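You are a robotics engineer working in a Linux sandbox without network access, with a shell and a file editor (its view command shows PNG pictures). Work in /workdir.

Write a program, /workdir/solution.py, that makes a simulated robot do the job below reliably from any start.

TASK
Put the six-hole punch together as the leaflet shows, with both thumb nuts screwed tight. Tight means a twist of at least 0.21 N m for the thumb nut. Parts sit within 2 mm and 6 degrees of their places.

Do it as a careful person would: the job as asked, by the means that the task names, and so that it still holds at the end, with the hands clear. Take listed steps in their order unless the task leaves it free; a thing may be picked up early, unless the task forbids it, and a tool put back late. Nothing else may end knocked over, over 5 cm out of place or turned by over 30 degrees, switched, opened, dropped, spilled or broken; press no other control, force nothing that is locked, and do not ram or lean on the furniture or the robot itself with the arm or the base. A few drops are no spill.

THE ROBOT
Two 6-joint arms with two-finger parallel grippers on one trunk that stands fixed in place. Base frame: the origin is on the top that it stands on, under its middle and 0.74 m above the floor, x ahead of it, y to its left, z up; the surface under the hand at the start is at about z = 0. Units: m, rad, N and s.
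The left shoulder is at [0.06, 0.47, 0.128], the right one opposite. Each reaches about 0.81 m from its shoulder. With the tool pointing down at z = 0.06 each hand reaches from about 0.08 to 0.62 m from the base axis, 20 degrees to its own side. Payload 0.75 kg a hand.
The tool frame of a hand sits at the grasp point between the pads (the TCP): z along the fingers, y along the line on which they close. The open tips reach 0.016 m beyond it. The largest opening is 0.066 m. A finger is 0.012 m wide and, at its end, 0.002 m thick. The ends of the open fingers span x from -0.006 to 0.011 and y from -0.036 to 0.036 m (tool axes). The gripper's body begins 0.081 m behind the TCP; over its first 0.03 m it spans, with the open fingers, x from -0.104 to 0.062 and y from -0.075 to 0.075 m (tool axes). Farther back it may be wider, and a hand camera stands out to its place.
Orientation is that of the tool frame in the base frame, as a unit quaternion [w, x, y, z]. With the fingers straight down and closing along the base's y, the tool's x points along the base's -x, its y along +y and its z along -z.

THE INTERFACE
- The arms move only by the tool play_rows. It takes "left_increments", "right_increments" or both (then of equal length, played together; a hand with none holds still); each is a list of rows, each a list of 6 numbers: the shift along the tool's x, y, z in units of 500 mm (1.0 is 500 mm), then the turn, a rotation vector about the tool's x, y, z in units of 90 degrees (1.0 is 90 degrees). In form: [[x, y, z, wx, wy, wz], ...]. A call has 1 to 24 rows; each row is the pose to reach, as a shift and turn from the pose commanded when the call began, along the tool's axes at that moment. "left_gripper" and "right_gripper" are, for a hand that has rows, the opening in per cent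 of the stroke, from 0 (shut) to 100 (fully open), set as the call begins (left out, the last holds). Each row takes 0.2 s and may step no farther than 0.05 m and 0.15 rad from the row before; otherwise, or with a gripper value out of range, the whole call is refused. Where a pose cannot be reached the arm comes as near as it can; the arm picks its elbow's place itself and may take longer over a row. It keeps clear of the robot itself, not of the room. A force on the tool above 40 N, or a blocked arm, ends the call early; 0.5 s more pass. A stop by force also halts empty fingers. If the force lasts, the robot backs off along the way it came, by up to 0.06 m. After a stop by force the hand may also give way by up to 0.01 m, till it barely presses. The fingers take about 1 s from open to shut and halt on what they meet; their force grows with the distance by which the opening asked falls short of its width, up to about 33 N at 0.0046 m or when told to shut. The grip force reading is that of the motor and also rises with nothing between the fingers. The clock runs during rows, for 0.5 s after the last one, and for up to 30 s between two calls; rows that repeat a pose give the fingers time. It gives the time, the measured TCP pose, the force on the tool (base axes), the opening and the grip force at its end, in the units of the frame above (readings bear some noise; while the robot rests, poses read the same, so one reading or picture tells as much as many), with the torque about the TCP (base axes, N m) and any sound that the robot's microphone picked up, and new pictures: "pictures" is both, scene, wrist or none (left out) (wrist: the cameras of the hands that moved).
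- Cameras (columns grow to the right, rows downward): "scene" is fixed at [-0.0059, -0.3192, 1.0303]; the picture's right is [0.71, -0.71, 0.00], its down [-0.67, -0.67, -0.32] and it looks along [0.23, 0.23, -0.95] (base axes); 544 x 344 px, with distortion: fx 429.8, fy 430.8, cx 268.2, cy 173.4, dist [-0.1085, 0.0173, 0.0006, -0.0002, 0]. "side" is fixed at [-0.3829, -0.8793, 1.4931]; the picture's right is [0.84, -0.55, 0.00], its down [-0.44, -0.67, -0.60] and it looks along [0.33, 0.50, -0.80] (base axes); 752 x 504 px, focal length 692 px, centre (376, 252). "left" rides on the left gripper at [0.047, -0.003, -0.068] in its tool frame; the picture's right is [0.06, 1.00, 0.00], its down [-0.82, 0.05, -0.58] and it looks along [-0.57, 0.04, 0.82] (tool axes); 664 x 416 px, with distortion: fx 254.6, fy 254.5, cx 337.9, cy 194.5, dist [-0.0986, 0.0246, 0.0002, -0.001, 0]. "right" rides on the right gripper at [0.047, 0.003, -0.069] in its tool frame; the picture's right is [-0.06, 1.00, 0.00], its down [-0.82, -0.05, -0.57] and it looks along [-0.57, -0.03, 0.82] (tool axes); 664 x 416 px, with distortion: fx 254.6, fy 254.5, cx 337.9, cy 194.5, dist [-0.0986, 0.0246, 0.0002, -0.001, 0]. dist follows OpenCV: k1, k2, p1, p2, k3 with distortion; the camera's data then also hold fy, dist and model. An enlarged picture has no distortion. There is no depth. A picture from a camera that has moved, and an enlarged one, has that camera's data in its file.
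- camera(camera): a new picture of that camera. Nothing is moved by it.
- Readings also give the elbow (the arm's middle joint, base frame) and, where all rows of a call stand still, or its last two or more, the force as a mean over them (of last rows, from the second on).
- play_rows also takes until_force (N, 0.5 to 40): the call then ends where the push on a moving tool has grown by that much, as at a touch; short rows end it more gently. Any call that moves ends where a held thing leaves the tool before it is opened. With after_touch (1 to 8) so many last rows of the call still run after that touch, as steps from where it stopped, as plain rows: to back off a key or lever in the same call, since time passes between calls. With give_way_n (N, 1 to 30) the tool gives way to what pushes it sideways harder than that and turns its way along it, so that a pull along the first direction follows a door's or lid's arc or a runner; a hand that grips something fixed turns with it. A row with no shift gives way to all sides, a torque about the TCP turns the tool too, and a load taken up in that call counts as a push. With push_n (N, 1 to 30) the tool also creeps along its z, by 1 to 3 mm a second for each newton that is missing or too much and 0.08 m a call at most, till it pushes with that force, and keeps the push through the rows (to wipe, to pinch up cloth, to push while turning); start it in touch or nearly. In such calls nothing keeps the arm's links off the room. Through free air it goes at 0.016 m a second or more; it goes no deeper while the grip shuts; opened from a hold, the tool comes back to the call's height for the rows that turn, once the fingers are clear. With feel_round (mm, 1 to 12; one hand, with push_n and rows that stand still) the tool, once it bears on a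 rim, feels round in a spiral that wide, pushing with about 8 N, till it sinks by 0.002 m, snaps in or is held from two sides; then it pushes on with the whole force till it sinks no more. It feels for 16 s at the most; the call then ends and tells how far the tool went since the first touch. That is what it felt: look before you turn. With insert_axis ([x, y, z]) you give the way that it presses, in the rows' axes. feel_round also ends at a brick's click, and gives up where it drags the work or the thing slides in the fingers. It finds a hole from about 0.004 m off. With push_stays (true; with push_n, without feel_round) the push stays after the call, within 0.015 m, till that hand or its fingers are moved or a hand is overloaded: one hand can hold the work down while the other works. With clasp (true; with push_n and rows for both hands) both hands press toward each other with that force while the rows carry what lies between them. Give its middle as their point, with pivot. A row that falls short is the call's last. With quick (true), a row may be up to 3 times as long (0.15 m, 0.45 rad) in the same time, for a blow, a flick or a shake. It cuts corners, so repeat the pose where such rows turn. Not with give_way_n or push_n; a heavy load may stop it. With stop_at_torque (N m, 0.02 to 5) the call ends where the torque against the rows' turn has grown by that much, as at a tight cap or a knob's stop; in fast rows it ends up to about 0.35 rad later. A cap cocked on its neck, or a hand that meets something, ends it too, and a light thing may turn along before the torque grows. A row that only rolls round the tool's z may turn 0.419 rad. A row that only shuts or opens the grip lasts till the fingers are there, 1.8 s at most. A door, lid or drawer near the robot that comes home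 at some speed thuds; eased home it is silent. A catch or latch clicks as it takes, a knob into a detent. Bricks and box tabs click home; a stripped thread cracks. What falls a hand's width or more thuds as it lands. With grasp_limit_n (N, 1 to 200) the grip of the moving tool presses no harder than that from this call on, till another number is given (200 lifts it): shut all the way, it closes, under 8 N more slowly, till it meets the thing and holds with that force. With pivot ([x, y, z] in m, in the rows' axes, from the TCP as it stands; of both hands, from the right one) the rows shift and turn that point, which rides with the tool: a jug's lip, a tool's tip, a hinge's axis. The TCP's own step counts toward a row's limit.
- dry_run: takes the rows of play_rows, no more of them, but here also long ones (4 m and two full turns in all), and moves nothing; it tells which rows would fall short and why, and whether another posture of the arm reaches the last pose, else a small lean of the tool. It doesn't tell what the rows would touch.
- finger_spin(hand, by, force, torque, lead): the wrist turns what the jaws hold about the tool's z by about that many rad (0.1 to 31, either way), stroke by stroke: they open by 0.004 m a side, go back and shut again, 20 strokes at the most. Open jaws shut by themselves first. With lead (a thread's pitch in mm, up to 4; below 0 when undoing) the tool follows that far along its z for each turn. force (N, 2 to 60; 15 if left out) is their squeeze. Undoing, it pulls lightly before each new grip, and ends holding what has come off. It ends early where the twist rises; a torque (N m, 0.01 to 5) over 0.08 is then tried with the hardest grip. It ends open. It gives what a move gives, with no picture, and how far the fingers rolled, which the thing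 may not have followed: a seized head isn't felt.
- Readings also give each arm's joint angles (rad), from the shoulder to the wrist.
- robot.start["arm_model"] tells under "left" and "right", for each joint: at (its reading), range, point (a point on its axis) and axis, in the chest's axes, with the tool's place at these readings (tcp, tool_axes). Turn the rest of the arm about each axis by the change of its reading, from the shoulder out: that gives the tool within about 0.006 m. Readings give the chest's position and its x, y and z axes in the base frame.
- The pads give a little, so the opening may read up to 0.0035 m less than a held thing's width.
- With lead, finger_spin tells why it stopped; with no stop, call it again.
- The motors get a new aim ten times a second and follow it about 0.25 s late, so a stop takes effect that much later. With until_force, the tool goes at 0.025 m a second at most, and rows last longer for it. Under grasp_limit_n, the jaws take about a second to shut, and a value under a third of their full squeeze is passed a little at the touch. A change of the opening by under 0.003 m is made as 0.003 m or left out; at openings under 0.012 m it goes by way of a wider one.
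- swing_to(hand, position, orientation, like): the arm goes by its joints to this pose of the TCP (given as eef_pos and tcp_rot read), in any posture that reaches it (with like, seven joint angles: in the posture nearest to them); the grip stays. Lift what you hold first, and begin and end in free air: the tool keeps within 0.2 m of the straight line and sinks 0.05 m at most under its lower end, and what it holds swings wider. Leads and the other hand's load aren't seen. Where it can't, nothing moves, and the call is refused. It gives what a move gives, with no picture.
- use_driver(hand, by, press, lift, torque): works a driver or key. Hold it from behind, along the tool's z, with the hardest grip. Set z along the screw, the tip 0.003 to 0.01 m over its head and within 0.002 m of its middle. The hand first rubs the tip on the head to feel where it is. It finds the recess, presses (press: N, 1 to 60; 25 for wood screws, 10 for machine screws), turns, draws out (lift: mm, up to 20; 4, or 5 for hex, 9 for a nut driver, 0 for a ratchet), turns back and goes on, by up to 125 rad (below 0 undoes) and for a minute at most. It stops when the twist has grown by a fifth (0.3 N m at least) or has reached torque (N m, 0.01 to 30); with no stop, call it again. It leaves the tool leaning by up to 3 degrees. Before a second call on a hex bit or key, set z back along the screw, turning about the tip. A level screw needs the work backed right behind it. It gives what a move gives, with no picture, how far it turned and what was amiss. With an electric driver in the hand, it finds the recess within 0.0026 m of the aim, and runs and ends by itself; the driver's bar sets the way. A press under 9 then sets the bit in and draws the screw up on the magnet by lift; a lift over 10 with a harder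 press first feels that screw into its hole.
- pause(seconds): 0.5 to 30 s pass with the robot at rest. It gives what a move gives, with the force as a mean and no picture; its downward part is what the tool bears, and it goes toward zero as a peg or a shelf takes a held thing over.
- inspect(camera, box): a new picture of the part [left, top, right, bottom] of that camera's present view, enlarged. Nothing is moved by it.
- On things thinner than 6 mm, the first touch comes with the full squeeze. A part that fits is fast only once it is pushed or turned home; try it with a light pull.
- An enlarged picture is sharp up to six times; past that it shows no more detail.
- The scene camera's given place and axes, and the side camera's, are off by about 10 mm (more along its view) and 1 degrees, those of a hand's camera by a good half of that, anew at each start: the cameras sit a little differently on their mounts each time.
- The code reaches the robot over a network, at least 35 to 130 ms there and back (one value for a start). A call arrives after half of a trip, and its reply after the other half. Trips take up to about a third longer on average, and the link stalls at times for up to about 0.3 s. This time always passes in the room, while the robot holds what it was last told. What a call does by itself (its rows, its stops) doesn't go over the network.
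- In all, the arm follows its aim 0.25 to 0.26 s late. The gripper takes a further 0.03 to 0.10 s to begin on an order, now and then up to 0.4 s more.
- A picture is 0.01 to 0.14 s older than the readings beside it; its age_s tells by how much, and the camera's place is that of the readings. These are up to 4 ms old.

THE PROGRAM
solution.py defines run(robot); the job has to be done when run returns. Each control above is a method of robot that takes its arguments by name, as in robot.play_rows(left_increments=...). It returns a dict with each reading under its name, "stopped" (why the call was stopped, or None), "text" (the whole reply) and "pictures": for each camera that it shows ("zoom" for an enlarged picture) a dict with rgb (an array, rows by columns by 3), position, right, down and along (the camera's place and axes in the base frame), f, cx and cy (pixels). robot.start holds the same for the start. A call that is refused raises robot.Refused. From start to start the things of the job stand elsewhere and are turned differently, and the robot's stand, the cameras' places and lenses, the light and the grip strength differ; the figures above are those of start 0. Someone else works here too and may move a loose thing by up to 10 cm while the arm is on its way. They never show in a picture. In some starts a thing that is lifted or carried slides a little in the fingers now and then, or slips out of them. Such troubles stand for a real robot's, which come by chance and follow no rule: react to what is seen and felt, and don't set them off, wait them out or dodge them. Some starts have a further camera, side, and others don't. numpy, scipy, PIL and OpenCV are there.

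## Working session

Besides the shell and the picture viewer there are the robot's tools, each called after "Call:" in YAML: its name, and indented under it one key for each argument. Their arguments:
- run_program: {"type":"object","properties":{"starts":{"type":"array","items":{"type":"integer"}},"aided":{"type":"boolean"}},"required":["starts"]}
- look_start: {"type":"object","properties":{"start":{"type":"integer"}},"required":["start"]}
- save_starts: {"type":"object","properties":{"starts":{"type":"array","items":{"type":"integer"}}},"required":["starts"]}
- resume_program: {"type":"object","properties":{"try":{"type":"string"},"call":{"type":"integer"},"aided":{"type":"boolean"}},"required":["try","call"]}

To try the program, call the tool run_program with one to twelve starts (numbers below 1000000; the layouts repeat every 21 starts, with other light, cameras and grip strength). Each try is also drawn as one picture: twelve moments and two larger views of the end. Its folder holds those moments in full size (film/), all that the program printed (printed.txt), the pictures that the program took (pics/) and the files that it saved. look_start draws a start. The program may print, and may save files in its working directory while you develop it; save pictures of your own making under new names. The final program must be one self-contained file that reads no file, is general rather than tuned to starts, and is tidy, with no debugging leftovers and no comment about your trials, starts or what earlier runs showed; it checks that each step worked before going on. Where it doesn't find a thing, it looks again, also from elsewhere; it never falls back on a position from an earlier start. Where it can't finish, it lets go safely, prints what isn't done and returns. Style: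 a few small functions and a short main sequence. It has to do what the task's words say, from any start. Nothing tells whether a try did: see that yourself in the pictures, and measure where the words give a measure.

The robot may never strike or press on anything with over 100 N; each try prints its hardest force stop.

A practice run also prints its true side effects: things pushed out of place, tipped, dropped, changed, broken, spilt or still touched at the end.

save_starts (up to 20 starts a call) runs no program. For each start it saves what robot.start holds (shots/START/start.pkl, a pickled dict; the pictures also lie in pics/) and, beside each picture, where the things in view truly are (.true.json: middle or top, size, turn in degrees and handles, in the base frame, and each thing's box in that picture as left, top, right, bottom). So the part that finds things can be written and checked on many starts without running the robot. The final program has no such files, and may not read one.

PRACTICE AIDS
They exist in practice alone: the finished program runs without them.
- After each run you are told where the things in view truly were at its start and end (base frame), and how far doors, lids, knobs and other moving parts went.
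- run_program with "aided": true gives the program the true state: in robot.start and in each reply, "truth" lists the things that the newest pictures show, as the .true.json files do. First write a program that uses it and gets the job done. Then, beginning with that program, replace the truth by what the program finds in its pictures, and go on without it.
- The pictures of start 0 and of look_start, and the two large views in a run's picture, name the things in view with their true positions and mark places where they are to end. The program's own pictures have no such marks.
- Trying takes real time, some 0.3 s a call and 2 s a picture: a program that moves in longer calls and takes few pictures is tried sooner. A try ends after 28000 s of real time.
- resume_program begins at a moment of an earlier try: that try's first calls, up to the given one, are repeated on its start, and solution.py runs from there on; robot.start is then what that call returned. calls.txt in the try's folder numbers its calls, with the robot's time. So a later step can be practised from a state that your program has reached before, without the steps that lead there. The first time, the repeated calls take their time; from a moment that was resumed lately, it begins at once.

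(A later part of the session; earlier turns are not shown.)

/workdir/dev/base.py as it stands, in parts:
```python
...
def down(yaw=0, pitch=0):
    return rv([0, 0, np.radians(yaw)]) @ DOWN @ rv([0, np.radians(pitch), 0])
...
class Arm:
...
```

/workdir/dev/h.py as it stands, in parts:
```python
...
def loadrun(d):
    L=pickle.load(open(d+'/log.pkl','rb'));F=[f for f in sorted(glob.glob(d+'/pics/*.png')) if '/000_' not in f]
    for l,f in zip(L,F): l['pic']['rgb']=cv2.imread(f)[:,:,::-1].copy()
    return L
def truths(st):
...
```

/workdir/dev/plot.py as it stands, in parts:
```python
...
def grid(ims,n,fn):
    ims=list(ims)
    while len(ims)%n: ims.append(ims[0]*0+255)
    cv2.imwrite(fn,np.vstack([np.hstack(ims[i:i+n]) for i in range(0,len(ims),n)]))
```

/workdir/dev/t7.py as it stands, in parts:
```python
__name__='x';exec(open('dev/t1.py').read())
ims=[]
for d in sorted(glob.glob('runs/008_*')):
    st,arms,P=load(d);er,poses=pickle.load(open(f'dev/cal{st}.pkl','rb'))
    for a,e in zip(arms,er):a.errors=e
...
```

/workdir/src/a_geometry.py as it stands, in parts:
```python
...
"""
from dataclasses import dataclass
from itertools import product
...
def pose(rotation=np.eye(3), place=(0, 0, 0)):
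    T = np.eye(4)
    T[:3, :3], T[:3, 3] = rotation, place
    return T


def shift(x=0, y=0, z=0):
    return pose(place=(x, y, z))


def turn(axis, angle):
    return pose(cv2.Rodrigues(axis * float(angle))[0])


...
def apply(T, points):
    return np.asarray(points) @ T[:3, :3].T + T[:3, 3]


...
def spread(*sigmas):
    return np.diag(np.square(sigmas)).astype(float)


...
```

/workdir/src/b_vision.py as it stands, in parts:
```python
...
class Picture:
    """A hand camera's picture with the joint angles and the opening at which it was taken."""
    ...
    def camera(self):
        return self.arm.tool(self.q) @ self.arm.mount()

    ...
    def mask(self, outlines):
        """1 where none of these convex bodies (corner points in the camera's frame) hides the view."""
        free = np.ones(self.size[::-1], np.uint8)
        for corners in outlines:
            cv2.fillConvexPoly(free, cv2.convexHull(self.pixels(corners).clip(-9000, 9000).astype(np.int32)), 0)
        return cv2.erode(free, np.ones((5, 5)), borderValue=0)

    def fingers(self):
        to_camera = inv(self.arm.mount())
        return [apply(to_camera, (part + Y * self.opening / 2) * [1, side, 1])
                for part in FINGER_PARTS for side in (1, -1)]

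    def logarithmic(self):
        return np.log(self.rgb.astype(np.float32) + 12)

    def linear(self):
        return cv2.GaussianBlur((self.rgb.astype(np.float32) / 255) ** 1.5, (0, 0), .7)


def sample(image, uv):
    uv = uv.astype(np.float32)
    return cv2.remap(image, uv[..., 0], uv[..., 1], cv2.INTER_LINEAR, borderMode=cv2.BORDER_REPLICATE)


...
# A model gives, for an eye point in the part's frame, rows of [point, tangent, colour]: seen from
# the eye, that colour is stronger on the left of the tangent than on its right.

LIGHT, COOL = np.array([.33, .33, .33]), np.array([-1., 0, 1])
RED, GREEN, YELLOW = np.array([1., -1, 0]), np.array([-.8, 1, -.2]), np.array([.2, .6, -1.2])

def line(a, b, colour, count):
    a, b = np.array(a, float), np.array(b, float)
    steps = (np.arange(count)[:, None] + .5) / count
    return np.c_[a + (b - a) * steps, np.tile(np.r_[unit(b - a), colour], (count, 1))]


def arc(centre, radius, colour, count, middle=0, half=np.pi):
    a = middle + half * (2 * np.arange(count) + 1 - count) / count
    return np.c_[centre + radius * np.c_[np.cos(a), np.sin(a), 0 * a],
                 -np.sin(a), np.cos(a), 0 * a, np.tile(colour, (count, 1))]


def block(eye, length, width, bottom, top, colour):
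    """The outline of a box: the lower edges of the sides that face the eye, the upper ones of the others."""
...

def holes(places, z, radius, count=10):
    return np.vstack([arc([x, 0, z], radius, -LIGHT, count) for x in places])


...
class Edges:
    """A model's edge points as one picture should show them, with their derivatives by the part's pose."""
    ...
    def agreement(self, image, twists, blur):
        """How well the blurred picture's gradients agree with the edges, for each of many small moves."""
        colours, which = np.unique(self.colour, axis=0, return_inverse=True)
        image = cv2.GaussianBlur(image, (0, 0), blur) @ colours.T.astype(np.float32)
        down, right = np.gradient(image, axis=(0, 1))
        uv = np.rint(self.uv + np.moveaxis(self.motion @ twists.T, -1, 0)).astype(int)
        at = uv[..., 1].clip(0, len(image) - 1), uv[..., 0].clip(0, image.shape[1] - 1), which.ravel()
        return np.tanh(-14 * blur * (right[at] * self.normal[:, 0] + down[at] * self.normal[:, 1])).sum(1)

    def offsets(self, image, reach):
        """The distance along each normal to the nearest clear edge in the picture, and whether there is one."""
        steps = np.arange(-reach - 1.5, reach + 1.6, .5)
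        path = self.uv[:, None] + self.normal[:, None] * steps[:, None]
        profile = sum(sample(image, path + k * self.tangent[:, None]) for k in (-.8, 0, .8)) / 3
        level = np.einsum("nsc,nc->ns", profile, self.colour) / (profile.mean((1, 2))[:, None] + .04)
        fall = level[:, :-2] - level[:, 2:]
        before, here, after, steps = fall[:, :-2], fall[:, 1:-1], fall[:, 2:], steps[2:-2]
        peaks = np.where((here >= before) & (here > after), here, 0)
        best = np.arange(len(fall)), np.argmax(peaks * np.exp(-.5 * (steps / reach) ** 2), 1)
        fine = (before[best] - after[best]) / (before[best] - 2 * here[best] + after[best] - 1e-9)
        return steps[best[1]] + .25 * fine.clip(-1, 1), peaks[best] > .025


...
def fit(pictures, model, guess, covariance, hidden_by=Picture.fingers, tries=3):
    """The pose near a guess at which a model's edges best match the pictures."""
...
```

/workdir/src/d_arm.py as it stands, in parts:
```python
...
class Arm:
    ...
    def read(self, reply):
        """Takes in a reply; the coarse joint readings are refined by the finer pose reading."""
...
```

View /workdir/v/a.png

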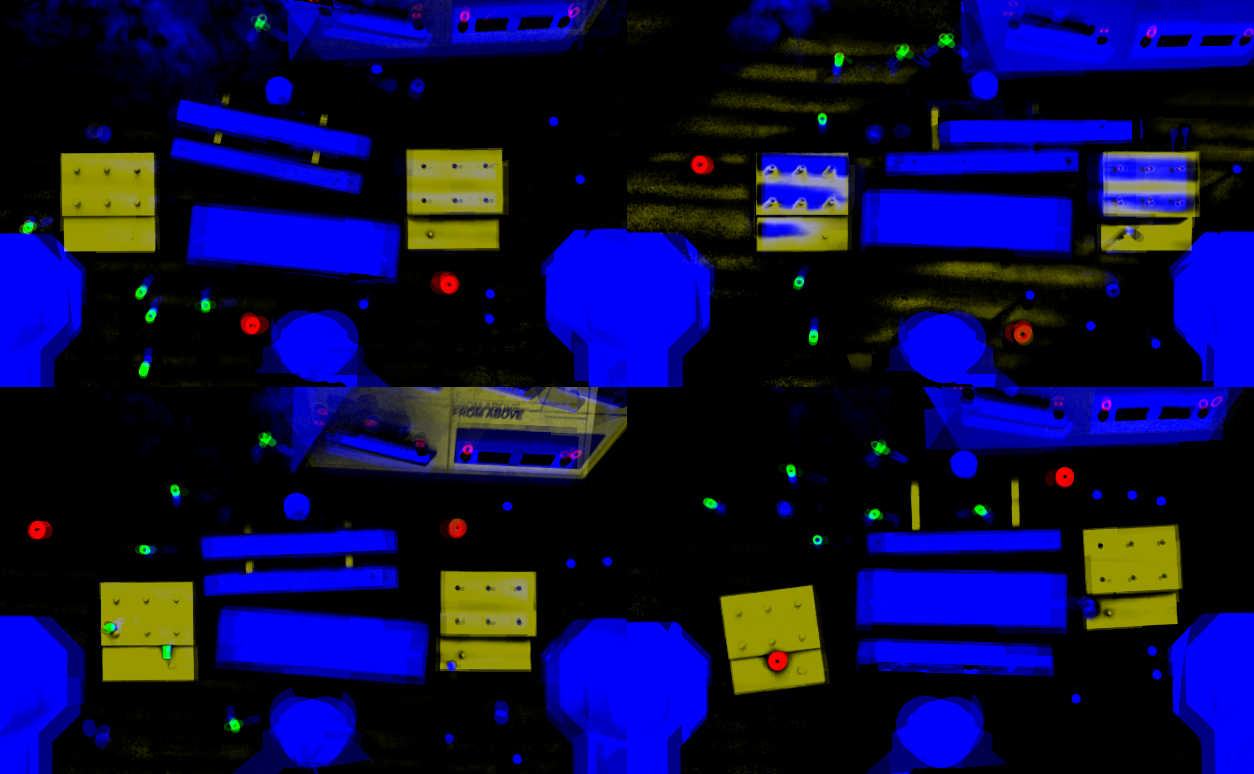

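```bash
cd /workdir; python3 - <<'E'
s=open('src/b_vision.py').read()
s=s.replace('''# the eye, that colour is stronger on the left of the tangent than on its right.
''','''# the eye, that colour is stronger on the left of the tangent than on its right. ANY suits bare steel.
''')
s=s.replace('''LIGHT, COOL = np.array([.33, .33, .33]), np.array([-1., 0, 1])
''','''LIGHT, COOL, ANY = np.array([.33, .33, .33]), np.array([-1., 0, 1]), np.zeros(3)
''')
s=s.replace('''def holes(places''','''def tube(eye, radius, bottom, top, colour, ends=(True, True)):
    """The outline of a cylinder on the z axis."""
    middle, half = np.arctan2(eye[1], eye[0]), np.arccos(min(1, radius / norm(eye[:2])))
    left, right = (radius * np.array([np.cos(a), np.sin(a), 0]) for a in (middle - half, middle + half))
    count = int(half * min(top - bottom, 16) / 2)
    edges = [line(right + Z * bottom, right + Z * top, colour, count), line(left + Z * top, left + Z * bottom, colour, count)]
    for z, facing, way, shown in ((bottom, eye[2] < bottom, 1, ends[0]), (top, eye[2] > top, -1, ends[1])):
        side, span = (middle + np.pi, np.pi - half) if facing else (middle, half)
        edges.append(arc(Z * z, radius, colour * (-way if facing else way), int(span * 7) * shown, side, span))
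    return np.vstack(edges)


def holes(places''')
s=s.replace('''        image = cv2.GaussianBlur(image, (0, 0), blur) @ colours.T.astype(np.float32)
''','''        image = cv2.GaussianBlur(image, (0, 0), blur) @ np.float32([c if c.any() else LIGHT for c in colours]).T
''')
s=s.replace('''        return np.tanh(-14 * blur * (right[at] * self.normal[:, 0] + down[at] * self.normal[:, 1])).sum(1)
''','''        score = np.tanh(-14 * blur * (right[at] * self.normal[:, 0] + down[at] * self.normal[:, 1]))
        return np.where(self.colour.any(1), score, abs(score)).sum(1)
''')
s=s.replace('''        level = np.einsum("nsc,nc->ns", profile, self.colour) / (profile.mean((1, 2))[:, None] + .04)
        fall = level[:, :-2] - level[:, 2:]
''','''        change = (profile[:, :-2] - profile[:, 2:]) / (profile.mean((1, 2), keepdims=True) + .04)
        fall = np.where(self.colour.any(1)[:, None], np.einsum("nsc,nc->ns", change, self.colour), norm(change, axis=2) * .4)
''')
s=s.replace('''    def logarithmic(self):''','''    def coils_filled(self):
        """A copy that shows green springs as solid green, and nothing else."""
        green = ramp(cv2.GaussianBlur(self.logarithmic(), (0, 0), .7) @ GREEN.astype(np.float32), .05, .3)
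        gap = 1 + 2 * int(self.focal[0] / 90 + 1)
        green = cv2.morphologyEx(green, cv2.MORPH_CLOSE, cv2.getStructuringElement(cv2.MORPH_ELLIPSE, (gap, gap)))
        filled = copy(self)
        filled.rgb = np.uint8(100 + green[..., None] * [-50, 50, 0])
        return filled

    def logarithmic(self):''')
s=s.replace('''def sample(image, uv):''','''def ramp(values, low, high):
    return np.clip((values - low) / (high - low), 0, 1)


def sample(image, uv):''')
open('src/b_vision.py','w').write(s)
s=open('src/a_geometry.py').read()
s=s.replace("from dataclasses import","from copy import copy\nfrom dataclasses import")
open('src/a_geometry.py','w').write(s)
E
cat > src/c_parts.py <<'E'
# ---------------------------------------------------------------- the gripper

# Convex pieces that cover one finger in the pictures; in the tool frame, y counted outward from its pad.
FINGER_PARTS = [np.array([[6.5, -.7, 17], [-3, -.7, 17], [10.5, 4, 13], [14.5, 14, -8], [14.5, -.5, -8],
                          [-17, 2, -22], [-17, 20, -22]]),
                np.array([[14.5, 14, -8], [14.5, 0, -8], [-17, 2, -22], [-22, 0, -60], [24, 30, -50],
                          [24, 45, -40], [16, 45, -22]])]
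PINCH = np.array([2, 0, 11])


def finger_edges(opening):
    edges = []
    for a, b in (((5, 0, 16.1), (-1, -.1, 16)), ((-2.63, .22, 13), (-14.5, 3.55, -20)),
                 ((13.12, 12.59, -8), (9.17, 3.62, 12))):
        a, b = a + Y * opening / 2, b + Y * opening / 2
        edges += [line(a, b, COOL / 2 - LIGHT, 20), line(b * [1, -1, 1], a * [1, -1, 1], COOL / 2 - LIGHT, 20)]
    return np.vstack(edges)


def gripper_balls(opening):
    """Rows of [centre, radius] that cover the fingers, the camera, the body and the wrist."""
    balls = []
    for back in (0, 3, 7, 12, 18, 25, 33, 42, 52, 63, 75):
        front, rear = min(5 + back, 8.4 + .2 * back), -1 - .38 * back
        balls += [(x, side * (opening / 2 + y), 16 - back, .04 * back) for x in np.linspace(rear, front, 3)
                  for y in np.linspace(0, 2 + .44 * back, 2 + back // 20) for side in (1, -1)]
    balls += [(x, y, z, 8) for x, z in ((57, -63), (44, -72), (64, -74)) for y in (-16, 0, 16)]
    balls += [(x, y, -89, 10) for x in np.linspace(-98, 56, 12) for y in np.linspace(-69, 69, 11)]
    balls += [(x, y, -112, 15) for x, y in product((-92, -55, -18, 16, 50), (-63, -21, 21, 63))]
    return np.array(balls + [(0, 0, z, 55) for z in (-150, -200)])


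# ---------------------------------------------------------------- the things

STUDS, POSTS = (-126, 126), (-83, 83)
PUNCHES = (-63.5, -44.5, -25.5, 25.5, 44.5, 63.5)
BOARD_SPOTS = list(product((0, 50), (-45, 0, 45)))
LEAN = turn(Y, np.radians(-60))


@dataclass(eq=False)
class Solid:
    """A box, or with a radius a cylinder, that stands upright in its frame."""
    frame: np.ndarray
    half: np.ndarray
    radius: float = 0

    def moved(self, T):
        return Solid(T @ self.frame, self.half, self.radius)

    def distance(self, points):
        beyond = abs(apply(inv(self.frame), points)) - self.half
        across = norm(np.maximum(beyond[..., :2], 0), axis=-1) + np.minimum(beyond[..., :2].max(-1), 0) - self.radius
        return np.hypot(np.maximum(across, 0), np.maximum(beyond[..., 2], 0)) + np.minimum(np.maximum(across, beyond[..., 2]), 0)

    def corners(self):
        a = (np.arange(12) + .5) * np.pi / 6
        ring = np.c_[np.cos(a), np.sin(a), 0 * a]
        ring = np.sign(ring) * self.half + ring * self.radius
        return apply(self.frame, np.vstack([ring - Z * self.half, ring + Z * self.half]))


def box(length, width, bottom, top, x=0):
    return Solid(shift(x, 0, (bottom + top) / 2), np.array([length, width, top - bottom]) / 2)


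def cylinder(radius, bottom, top, x=0, y=0):
    return Solid(shift(x, y, (bottom + top) / 2), Z * (top - bottom) / 2, radius)


@dataclass(eq=False)
class Kind:
    """A sort of thing. Its frame lies in the middle of its underside, x along a bar and z along a round part."""
    name: str
    solids: list
    edges: callable
    likeness: callable
    spot: tuple      # length, width and height of what shows from above; a round spot has no length
    grip: tuple = ()  # width between the pads, and height of the pinch

    @property
    def round(self):
        return self.spot[0] == 0


def grey(cool, green, light):
    return ramp(cool, .15, .3) * ramp(cool, .85, .65)


def steel(cool, green, light):
    return ramp(cool, .05, .45) * ramp(green, .12, .06)


def pale_wood(cool, green, light):
    return ramp(light, 0, .3) * ramp(green, 0, .03)


FOOT = Kind("foot", [box(310, 86, 0, 16), *(cylinder(4, 16, 58, x) for x in STUDS)],
            lambda eye: np.vstack([block(eye, 309, 85, 1.5, 15.1, COOL), block(eye, 145, 9, 16, 16, -LIGHT)]),
            grey, (310, 86, 16))
DIE = Kind("die plate", [box(284, 30, 0, 6)],
           lambda eye: np.vstack([block(eye, 284, 30.1, 6, 6, (COOL + LIGHT) / 2), holes(STUDS, 6, 4.2, 14), holes(PUNCHES, 6, 2.6)]),
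           grey, (284, 30, 14), (30, 5.5))
GUIDE = Kind("guide bar", [box(284, 30, 0, 14), *(cylinder(4, 14, 59, x) for x in POSTS)],
             lambda eye: np.vstack([block(eye, 284, 29.8, .1, 13.9, COOL), holes(STUDS, 14, 4.4, 14), holes(PUNCHES, 11, 2.9)]),
             lambda cool, green, light: ramp(cool, .65, .9), (284, 30, 20), (30, 6.5))
PRESS = Kind("press bar", [box(190, 26, 0, 12), cylinder(20, 12, 35)],
             lambda eye: np.vstack([block(eye, 190, 25.8, .2, 11.8, RED), holes(POSTS, 12, 4.5, 14)]),
             lambda cool, green, light: ramp(green, -.12, -.25), (190, 26, 18), (40, 26))
COLLAR = Kind("spacer collar", [cylinder(11, 0, 8)],
              lambda eye: np.vstack([arc(Z * 8, 11, (COOL + LIGHT) / 2, 36), holes([0], 8, 4.4, 18)]),
              steel, (0, 22, 8), (22, 6.5))
NUT = Kind("thumb nut", [cylinder(13, 0, 20)],
           lambda eye: np.vstack([tube(eye, 12.6, 0, 20, YELLOW), holes([0], 20, 4, 18)]),
           lambda cool, green, light: ramp(cool, -.2, -.4) * ramp(green, -.05, .05), (0, 26, 14), (26, 15))
SPRING = Kind("spring", [cylinder(6.5, 0, 20)], lambda eye: tube(eye, 6.5, .3, 19.7, GREEN),
              lambda cool, green, light: ramp(green, .1, .25) * ramp(cool, -.2, 0), (0, 14, 10), (13, 13))
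PIN = Kind("pin", [cylinder(7, 30, 40), cylinder(2.6, 0, 30)], lambda eye: arc(Z * 40, 6.4, COOL * .7 + LIGHT * .3, 32),
           steel, (0, 13, 40), (14, 35))
PEG_BOARD = Kind("peg board", [box(150, 140, 0, 6), box(95, 140, 0, 10, 27.5), cylinder(3.5, 0, 12, -51, -35),
                               *(cylinder(3.5, 0, 17, *spot) for spot in BOARD_SPOTS)],
                 lambda eye: block(eye, 150, 140, 6, 8, LIGHT), pale_wood, (150, 140, 8))
PIN_BLOCK = Kind("pin block", [box(150, 140, 0, 6), box(95, 140, 0, 22, 27.5), cylinder(3.5, 0, 12, -51, 35)],
                 lambda eye: np.vstack([block(eye - X * 27.5, 95, 140, 22, 22, LIGHT) + 27.5 * np.eye(9)[0],
                                        *(arc([*spot, 22], 3.2, -LIGHT, 10) for spot in BOARD_SPOTS)]),
                 pale_wood, (150, 140, 14))


def leaflet_edges(eye):
    """The dark panel with the view from above, and the red bar in it."""
    edges = np.vstack([block(eye, 50, 183, 0, 0, -LIGHT), block(eye, 15, 112, 0, 0, RED)])
    return np.c_[apply(LEAN @ shift(52.5), edges[:, :3]) - X * 26, apply(LEAN, edges[:, 3:6]), edges[:, 6:]]


LEAFLET = Kind("leaflet", [box(400, 424, -200, 1, 200).moved(shift(-26, 101) @ LEAN)], leaflet_edges,
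               lambda cool, green, light: ramp(light, -.1, -.3) * ramp(cool, .1, .25), (183, 36, 45))

ROBOT_BODY = [cylinder(52, 0, 42), cylinder(47, 0, 75), cylinder(32, 0, 120), cylinder(18, 0, 900),
              *(cylinder(radius, 0, top, 60, y) for y in (470, -470) for radius, top in ((110, 10), (82, 48), (64, 170))),
              *(box(160, 110, 0, 75, -40).moved(shift(y=y)) for y in (470, -470))]


@dataclass(eq=False)
class Thing:
    kind: Kind
    pose: np.ndarray
    fitted: bool = False

    @property
    def upright(self):
        return self.pose[2, 2] > .7

    def solids(self):
        return [solid.moved(self.pose) for solid in self.kind.solids]

    def corners(self):
        return np.vstack([solid.corners() for solid in self.solids()])


E
cat > src/e_scene.py <<'E'
# ---------------------------------------------------------------- finding things on the table

TABLE = np.array([[-110, -540], [610, 560]])


def table_grid(step, region=TABLE):
    return np.stack(np.meshgrid(*(np.arange(a, b, step) for a, b in region.T), [0.], indexing="ij"), -1)[:, :, 0]


def wood_colour(pictures):
    pixels = np.vstack([p.logarithmic()[::8, ::8][p.mask(p.fingers())[::8, ::8] > 0] for p in pictures])
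    chroma = pixels @ np.array([COOL, [-.5, 1, -.5]]).T
    return np.median(chroma[chroma[:, 0] < np.percentile(chroma[:, 0], 70)], axis=0)


def colours(picture, free):
    """Coolness, greenness and lightness of each pixel, against the wood of the table."""
    image = cv2.GaussianBlur(picture.logarithmic(), (0, 0), 1) @ np.float32([COOL, [-.5, 1, -.5], LIGHT]).T
    return image - np.float32([*picture.arm.wood, np.median(image[::4, ::4, 2][free[::4, ::4] > 0])])


def top_view(pictures, likeness, grid):
    """The mean likeness of the grid's points in the pictures that show them, and how well they are shown."""
    total, shown = np.zeros((2, *grid.shape[:2]), np.float32)
    for picture in pictures:
        points, free = apply(inv(picture.camera()), grid).astype(np.float32), picture.mask(picture.fingers())
        uv = picture.pixels(points)
        weight = sample(free, uv) * (points[..., 2] > 20) * picture.focal[0] / norm(points, axis=-1)
        total += weight * sample(likeness(*np.moveaxis(colours(picture, free), -1, 0)), uv)
        shown += weight
    return total / (shown + 1e-6), ramp(shown, 0, .5)


def candidates(pictures, kind, grid, count):
    """Poses on the grid at which a spot of the kind's colour and shape stands out most from its surroundings."""
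    (length, width, height), step = kind.spot, grid[1, 0, 0] - grid[0, 0, 0]
    image, shown = top_view(pictures, kind.likeness, grid + Z * height)
    reach = step * int((max(length, width) / 2 + 25) / step)
    offsets = table_grid(step, np.array([[-reach, -reach], [reach + 1, reach + 1]]))
    found = []
    for yaw in [0] if kind.round else np.arange(-np.pi / 2, np.pi / 2, 10 / length):
        outside = (norm(offsets, axis=-1) - width / 2 if kind.round else
                   np.max(abs(apply(turn(Z, -yaw), offsets))[..., :2] - [length / 2, width / 2], -1))
        means = []
        for zone in ((outside < 0) & (outside > -20), (outside > 2) & (outside < min(12, width / 2))):
            total, seen = (cv2.filter2D(m, -1, np.float32(zone / zone.sum()), borderType=cv2.BORDER_CONSTANT)
                           for m in (image * shown, shown))
            means.append(total / (seen + .15))
        score = means[0] - means[1]
        peaks = (score == cv2.dilate(score, np.ones((9, 9)))) & (score > max(.08, score.max() / 8))
        found += [(value, yaw, place) for value, place in zip(score[peaks], grid[peaks])]
    chosen = []
    for _, yaw, place in sorted(found, key=lambda f: -f[0]):
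        if len(chosen) < count and all(norm(T[:3, 3] - place) > max(12, width * .8) for T in chosen):
            chosen.append(shift(*place) @ turn(Z, yaw))
    return chosen


def best_views(pictures, kind, T, count=3):
    def worth(picture):
        edges = Edges(picture, kind.edges, T, picture.mask(picture.fingers()))
        return len(edges.uv) ** 2 / (len(edges.uv) + edges.hidden) * picture.focal[0] / norm(picture.camera()[:3, 3] - T[:3, 3])
    scored = sorted(((worth(picture), picture) for picture in pictures), key=lambda s: -s[0])
    return [picture for value, picture in scored[:count] if value > 0]


def fit_kind(pictures, kind, guess, covariance, **options):
    if kind is SPRING:
        pictures = [picture.coils_filled() for picture in pictures]
    return fit(pictures, kind.edges, guess, covariance, **options)


def lying_poses(kind, T):
    """Poses of a round part that lies on its side at T."""
    height, radius = kind.solids[0].corners()[:, 2].max(), kind.grip[0] / 2
    slope, middle = (.15, 30) if kind is PIN else (0, height / 2)
    return [T @ turn(Z, yaw) @ shift(z=radius) @ turn(Y, np.pi / 2 - slope) @ shift(z=-middle)
            for yaw in np.arange(0, 2 * np.pi if kind is PIN else np.pi, np.pi / 6)]


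def identify(pictures, kind, T):
    """The best fit of a thing of this kind that rests near T, in whichever way."""
    if kind in (PEG_BOARD, PIN_BLOCK, LEAFLET):
        quarters = (1, 3) if kind is LEAFLET else range(4)
        T = max((T @ turn(Z, k * np.pi / 2) for k in quarters), key=lambda option: option[0, 0])
        return fit_kind(best_views(pictures, kind, T), kind, T, spread(6, 6, 1, .002, .002, .05))
    if not kind.round:
        T, covariance = (T, spread(5, 4, 1, .005, .005, .02)) if kind is FOOT else (T @ shift(z=8), spread(5, 4, 5, .01, .04, .02))
        return fit_kind(best_views(pictures, kind, T, 4), kind, T, covariance)
    views = best_views(pictures, kind, T)
    fits = [fit_kind(views, kind, T, spread(2, 2, 1.5, .01, .01, .001), tries=2)]
    if kind is SPRING and fits[0].quality < .75:
        fits += [fit_kind(views, kind, L, spread(1.5, 3, 3, .2, .05, .001), tries=1) for L in lying_poses(kind, T)]
    return max(fits, key=lambda f: f.quality)


E
cat > dev/t1.py <<'E'
for f in 'a_geometry b_vision c_parts d_arm e_scene f_calib'.split(): exec(open(f'/workdir/src/{f}.py').read())
exec(open('/workdir/dev/h.py').read())
class Rb: pass
def load(d):
    st=int(d.split('start')[1]);rb=Rb();rb.start=pickle.load(open(f'shots/{st%21}/start.pkl','rb'))
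    arms={s:Arm(rb,s) for s in('left','right')};P=[]
    for l in loadrun(d):
        a=arms[l['side']];s=a.side
        a.read({s+'_grip_width':l['w'],s+'_joint angles':l['q'],s+'_eef_pos':l['p'],s+'_tcp_rot':np.roll(Rotation.from_matrix(l['R']).as_quat(),1)})
        p=Picture(l['pic'],a);p.tag=l['tag'];P.append(p)
    for a in arms.values(): a.wood=wood_colour([p for p in P if p.arm is a])
    return st,list(arms.values()),P
def xyy(T): return np.r_[T[:3,3],np.degrees(np.arctan2(T[1,0],T[0,0])),T[2,:2]*1000].round(1)
E
cat > dev/t8.py <<'E'
exec(open('dev/t1.py').read())
for d in sys.argv[1:]:
    st,arms,P=load(d);er,poses=pickle.load(open(f'dev/cal{st}.pkl','rb'));print('==',st)
    for a,e in zip(arms,er):a.errors=e
    S=[p for p in P if p.tag=='survey'];tr=truths(st);boards=[]
    for k in(PIN_BLOCK,PEG_BOARD,LEAFLET):
        t=time.time();c=candidates(S,k,table_grid(4),4);fs=[identify(S,k,T) for T in c];print(k.name,*['%s %.2f'%(xyy(f.pose)[:4].round(),f.quality) for f in fs],round(time.time()-t))
        if k is not LEAFLET: boards.append(Thing(k,max((f for f in fs if not boards or norm(f.pose[:3,3]-boards[0].pose[:3,3])>100),key=lambda f:f.quality).pose))
    g=table_grid(1.5)
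    for b in boards:
        for s in b.solids()[:2]: g[...,2]=np.where(s.distance(g*[1,1,0]+Z*3)<0,s.half[2]*2,g[...,2])
    for k,n,nm in((COLLAR,2,'spacer collar'),(NUT,2,''),(SPRING,6,'punch spring'),(PIN,6,'punch pin')):
        t=time.time();c=candidates(S,k,g,n+6);o=''
        for T in c:
            f=identify(S,k,T);m=apply(f.pose,[0,0,{COLLAR:4,NUT:10,SPRING:10,PIN:20}[k]]);dd=[m-np.array(x['centre'])*1000 for x in tr if x['name']==nm];e=min(dd,key=norm) if dd else m*99
            o+=' %.2f%s%s'%(f.quality,'' if f.pose[2,2]>.7 else 'L','*%s'%e.round().astype(int) if norm(e)<12 else m.round().astype(int))
        print(k.name,o.replace('  ',' ').replace('  ',' '),round(time.time()-t))
E
export OMP_NUM_THREADS=1; (python3 dev/t8.py runs/008_start{0,3} > v/o1 2>&1 &  python3 dev/t8.py runs/008_start{9,16} > v/o2 2>&1; wait); cat v/o1 v/o2
```

```text
== 0
pin block [215. 307. -10.   1.] 0.50 [ 220. -211.    0.    0.] 0.98 [ 612. -337.    1.   -4.] 0.15 [ 120. -202.    0.   -2.] 0.12 3
peg board [216. 309.  -1.   1.] 0.74 [ 220. -211.   -2.    0.] 0.70 [ 116. -211.   -2.   -0.] 0.38 [ 533. -336.    1.    2.] 0.21 2
leaflet [477. -77.   1.  -8.] 0.24 [ 479. -298.    1.    3.] 0.77 [ -15. -522.   -2.   18.] 0.08 [614.  40.  -0.  26.] 0.23 3
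spacer collar  0.93*[-5 0 0] 0.88[ 402 -153 6] 0.16[199 170 4] 0.16[134 177 5] 0.14[298 -64 5] 0.11[ 169 -115 6] 0.17[ 105 -109 10] 0.11[355 193 4] 2
thumb nut  0.45[30 92 4] 0.46[ 92 -205 5] 0.27[ 503 -221 12] 0.18[ 507 -391 5] 0.18[533 4 12] 0.17[ 498 -160 10] 2
spring  0.74*[-4 -3 -1] 0.87*[-4 -2 0] 0.88*[-4 -3 1] 0.70*[-6 -1 -2] 0.70*[-4 -2 -2] 0.43*[-2 2 -2] 3
pin  0.75*[ 0 -1 -1] 0.78[ 41 -265 20] 0.69*[-2 -2 -1] 0.81*[ 1 -1 -1] 0.65*[ 1 -1 -1] 0.12[-105 554 20] 0.67*[-3 0 0] 0.39[ 482 -361 20] 0.48[ 485 -238 19] 0.24[ 493 -366 19] 0.23[-58 -57 19] 0.32[ 472 -162 18] 2
== 3
pin block [153. 244.  -8.   1.] 0.31 [ 168. -260.   -1.   -0.] 0.97 [ 438. -230.    0.   -5.] 0.15 [ 541. -340.    2.   -4.] 0.16 3
peg board [152. 251.  -3.   1.] 0.74 [ 169. -260.   -1.   -0.] 0.58 [ 528. -345.    1.   -6.] 0.20 [ 464. -257.   -0.   -3.] 0.36 2
leaflet [424. -96.  -1. -14.] 0.28 [-100.  487.   -1.   89.] 0.17 [ 410. -302.   -2.   -2.] 0.93 [-113.  437.    0.  -14.] 0.03 2
spacer collar  0.83[ 16 -293 4] 0.83*[2 1 1] 0.16[ 287 -109 4] 0.24[603 19 2] 0.14[172 125 6] 0.09[275 157 3] 0.12[106 131 6] 0.13[ 147 -161 5] 2
thumb nut  0.45[306 416 4] 0.53[ 309 -217 9] 0.26[ 429 -226 10] 0.17[ 424 -392 7] 0.17[ 434 -165 9] 2
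spring  0.63*[ 1 -1 -2] 0.68*[ 1 -1 -3] 0.60*[ 1 -1 -5] 0.66*[ 0 1 -1] 0.47L*[ 0 -2 1] 0.48*[ 0 -2 -5] 5
pin  0.92[ 341 -292 19] 0.69*[-2 1 0] 0.80*[-3 -1 -2] 0.77*[-3 -1 -2] 0.89*[-1 0 -2] 0.15[-103 558 20] 0.33[ 406 -364 20] 0.41[ 418 -242 21] 0.44[ 417 -150 22] 0.66*[0 1 1] 0.26[ 412 -167 19] 0.31[540 48 22] 2
== 9
pin block [135. 249.  -6.   7.] 0.33 [ 234. -286.    0.    3.] 0.79 [ 613. -357.   -0.  -13.] 0.25 [ 128. -292.   -0.    4.] 0.09 3
peg board [139. 252.  -2.   8.] 0.75 [ 234. -286.   -1.    3.] 0.57 [ 128. -292.   -2.    3.] 0.29 [ 615. -373.   -0.    2.] 0.20 2
leaflet [-78. 283.  -1.  -8.] 0.12 [ 472. -105.    3.   -9.] 0.14 [-134.  335.    1.   -2.] 0.07 [ 475. -318.    1.    2.] 0.79 3
spacer collar  0.88*[-5 5 -1] 0.95[ 188 -228 11] 0.19[118 108 4] 0.10[ 108 -161 2] 0.12[234 108 8] 0.15[ 229 -181 4] 0.14[169 107 7] 0.15[ 164 -180 5] 2
thumb nut  0.64[ 385 -187 12] 0.46[109 243 14] 0.28[ 497 -244 10] 0.23[533 -28 10] 0.23[ 492 -401 8] 2
spring  0.75*[ 1 5 -3] 0.67*[-4 6 -3] 0.54*[-6 6 -2] 0.67*[-2 4 -3] 0.66*[-4 4 -3] 0.43*[-2 6 -2] 4
pin  0.82*[2 6 2] 0.81*[3 4 0] 0.75[ 349 -332 20] 0.84*[5 1 0] 0.85*[6 3 3] 0.88*[4 0 0] 0.44[ 482 -259 20] 0.35[ 97 -43 16] 0.43[ 476 -380 22] 0.00[-65 69 20] 0.15[-94 361 19] 0.05[-63 56 20] 2
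== 16
pin block [ 216. -312.    0.   -0.] 0.92 [213. 209.  -0.   0.] 0.34 [ 110. -309.    0.   -0.] 0.14 [ 54. -58.  -1.   1.] 0.10 2
peg board [ 218. -311.    0.   -0.] 0.54 [217. 208.  -2.   0.] 0.89 [ 105. -312.   -3.   -0.] 0.31 [ 48. -87.  -3.  -2.] 0.19 2
leaflet [525. 522.  -1. -91.] 0.15 [ 452. -191.    2.   -9.] 0.30 [597. 541.  -1. -78.] 0.11 [ 566. -420.    0.  -17.] 0.22 3
spacer collar  0.91[ 82 -266 5] 0.94*[-4 -2 0] 0.13[280 264 14] 0.28[ 330 -282 5] 0.18[222 99 7] 0.11[599 550 4] 0.15[158 101 9] 0.11[183 264 8] 2
thumb nut  0.51[273 361 4] 0.37[ 17 -122 5] 0.25[ 478 -314 11] 0.17[ 477 -472 11] 2
spring  0.54*[ 0 -3 -7] 0.55*[-2 -2 -5] 0.80*[-3 -3 0] 0.85*[-2 -2 0] 0.48*[-3 -2 -4] 0.43*[-3 -2 -4] 4
pin  0.64[ 77 -135 20] 0.75*[-3 -1 1] 0.82*[-3 -2 1] 0.71*[-4 -2 0] 0.75*[-3 -2 -1] 0.25[ 330 -281 20] 0.40[ 463 -323 20] 0.28[ 317 -281 20] 0.45[ 457 -443 20] 0.40[ 560 -415 20] 0.38[ 599 -456 19] 0.14[280 75 18] 2
```

```bash
cd /workdir; sed -i 's/lambda cool, green, light: ramp(light, -.1, -.3) \* ramp(cool, .1, .25), (183, 36, 45))/red, (112, 16, 45))/; s/lambda cool, green, light: ramp(green, -.12, -.25), (190, 26, 18)/red, (190, 26, 18)/' src/c_parts.py; python3 - <<'E'
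s=open('src/c_parts.py').read()
s=s.replace('''def pale_wood''','''def red(cool, green, light):
    return ramp(green, -.12, -.25)


def pale_wood''')
s=s.replace("cylinder(13, 0, 20)","cylinder(13, 0, 14)").replace("tube(eye, 12.6, 0, 20, YELLOW), holes([0], 20, 4, 18)","tube(eye, 12.6, 0, 14, YELLOW), holes([0], 14, 4, 18)").replace("(0, 26, 14), (26, 15)","(0, 26, 10), (26, 9)")
open('src/c_parts.py','w').write(s)
E
cat > dev/t9.py <<'E'
exec(open('dev/t1.py').read())
def crop(p,m,T,r=30,k=4):
    c=p.pixels(apply(inv(p.camera())@T,[0,0,8.]));e=Edges(p,m,T,p.mask(p.fingers()));M=np.float32([[k,0,-(c[0]-r)*k],[0,k,-(c[1]-r)*k]]);im=cv2.warpAffine(p.rgb[:,:,::-1].copy(),M,(2*r*k,2*r*k),flags=cv2.INTER_CUBIC)
    if len(e.uv):
      o,f=e.offsets(p.linear(),2)
      for a,oo,ff in zip(e.uv,o,f): cv2.circle(im,tuple(np.rint((a-c+r)*k).astype(int)),1,(255,255,0) if ff and abs(oo)<1 else (0,0,255),-1)
    return im
ims=[]
for d in ('runs/008_start3','runs/008_start16'):
    st,arms,P=load(d);er,poses=pickle.load(open(f'dev/cal{st}.pkl','rb'))
    for a,e in zip(arms,er):a.errors=e
    S=[p for p in P if p.tag=='survey'];g=table_grid(1.5)
    print([(xyy(f.pose),f.quality) for f in [identify(S,LEAFLET,T) for T in candidates(S,LEAFLET,table_grid(4),4)]])
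    for k,n in((NUT,2),(SPRING,3)):
        for T in candidates(S,k,g,n):
            f=identify(S,k,T);print(k.name,xyy(f.pose),f.quality)
            for p in best_views(S,k,T,2):
                ims.append(crop(p,k.edges,f.pose))
                if k is SPRING: ims.append(crop(p.coils_filled(),k.edges,f.pose))
grid(ims,8,'v/a.png')
E
export OMP_NUM_THREADS=1; python3 dev/t9.py
```

```text
[(array([ 409.8, -302.3,   -1.9,   -2.5,   -4.9,    3.9]), np.float64(0.9258160237388724)), (array([444.1, -94. ,   4.5, -14.7,  -0.2,  -0.6]), np.float64(0.22839506172839505)), (array([311. ,  68.8,   0. ,   2.6,  -0. ,  -0. ]), np.float64(0.2577639751552795)), (array([ 405.7, -368.3,    0.5,   -2.7,   -0.7,    0.2]), np.float64(0.3222591362126246))]
thumb nut [306.  415.7  -0.2   0.   -1.8   3.9] 0.5641025641025641
thumb nut [ 309.1 -217.4    2.3   -0.     4.9    1.2] 0.5248618784530387
spring [275.7 252.9  -3.3  -0.    3.   10.6] 0.6834532374100719
spring [365.3 207.5  -5.2  -0.   12.3   6.4] 0.60431654676259
spring [ 12.8 118.   -0.6  -0.   -9.3  -2.3] 0.6713286713286714
[(array([ 454.9, -380.6,   -0.3,    1.2,   -2.8,    1.6]), np.float64(0.8641975308641975)), (array([ 472.9, -181.9,    3.7,  -10.4,   -0.6,    0.5]), np.float64(0.2631578947368421)), (array([373.9,  -6.5,   1.6,   0.7,   0.7,  -1.3]), np.float64(0.1661807580174927)), (array([ 454.7, -404.4,    1. ,    1.1,   -2. ,    0.5]), np.float64(0.5909090909090909))]
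thumb nut [273.3 361.7  -0.8  -0.   10.2   9.1] 0.5706214689265536
thumb nut [  16.9 -122.6    1.1   -0.    -4.5   -1.2] 0.40540540540540543
spring [433.9 151.   -6.6   0.    6.8  -0.2] 0.5174825174825175
spring [342.9 176.3  -4.2   0.    8.9  -0.2] 0.4892086330935252
spring [ 14.6 189.9  -0.4  -0.   -6.5  -3.5] 0.7985611510791367
```

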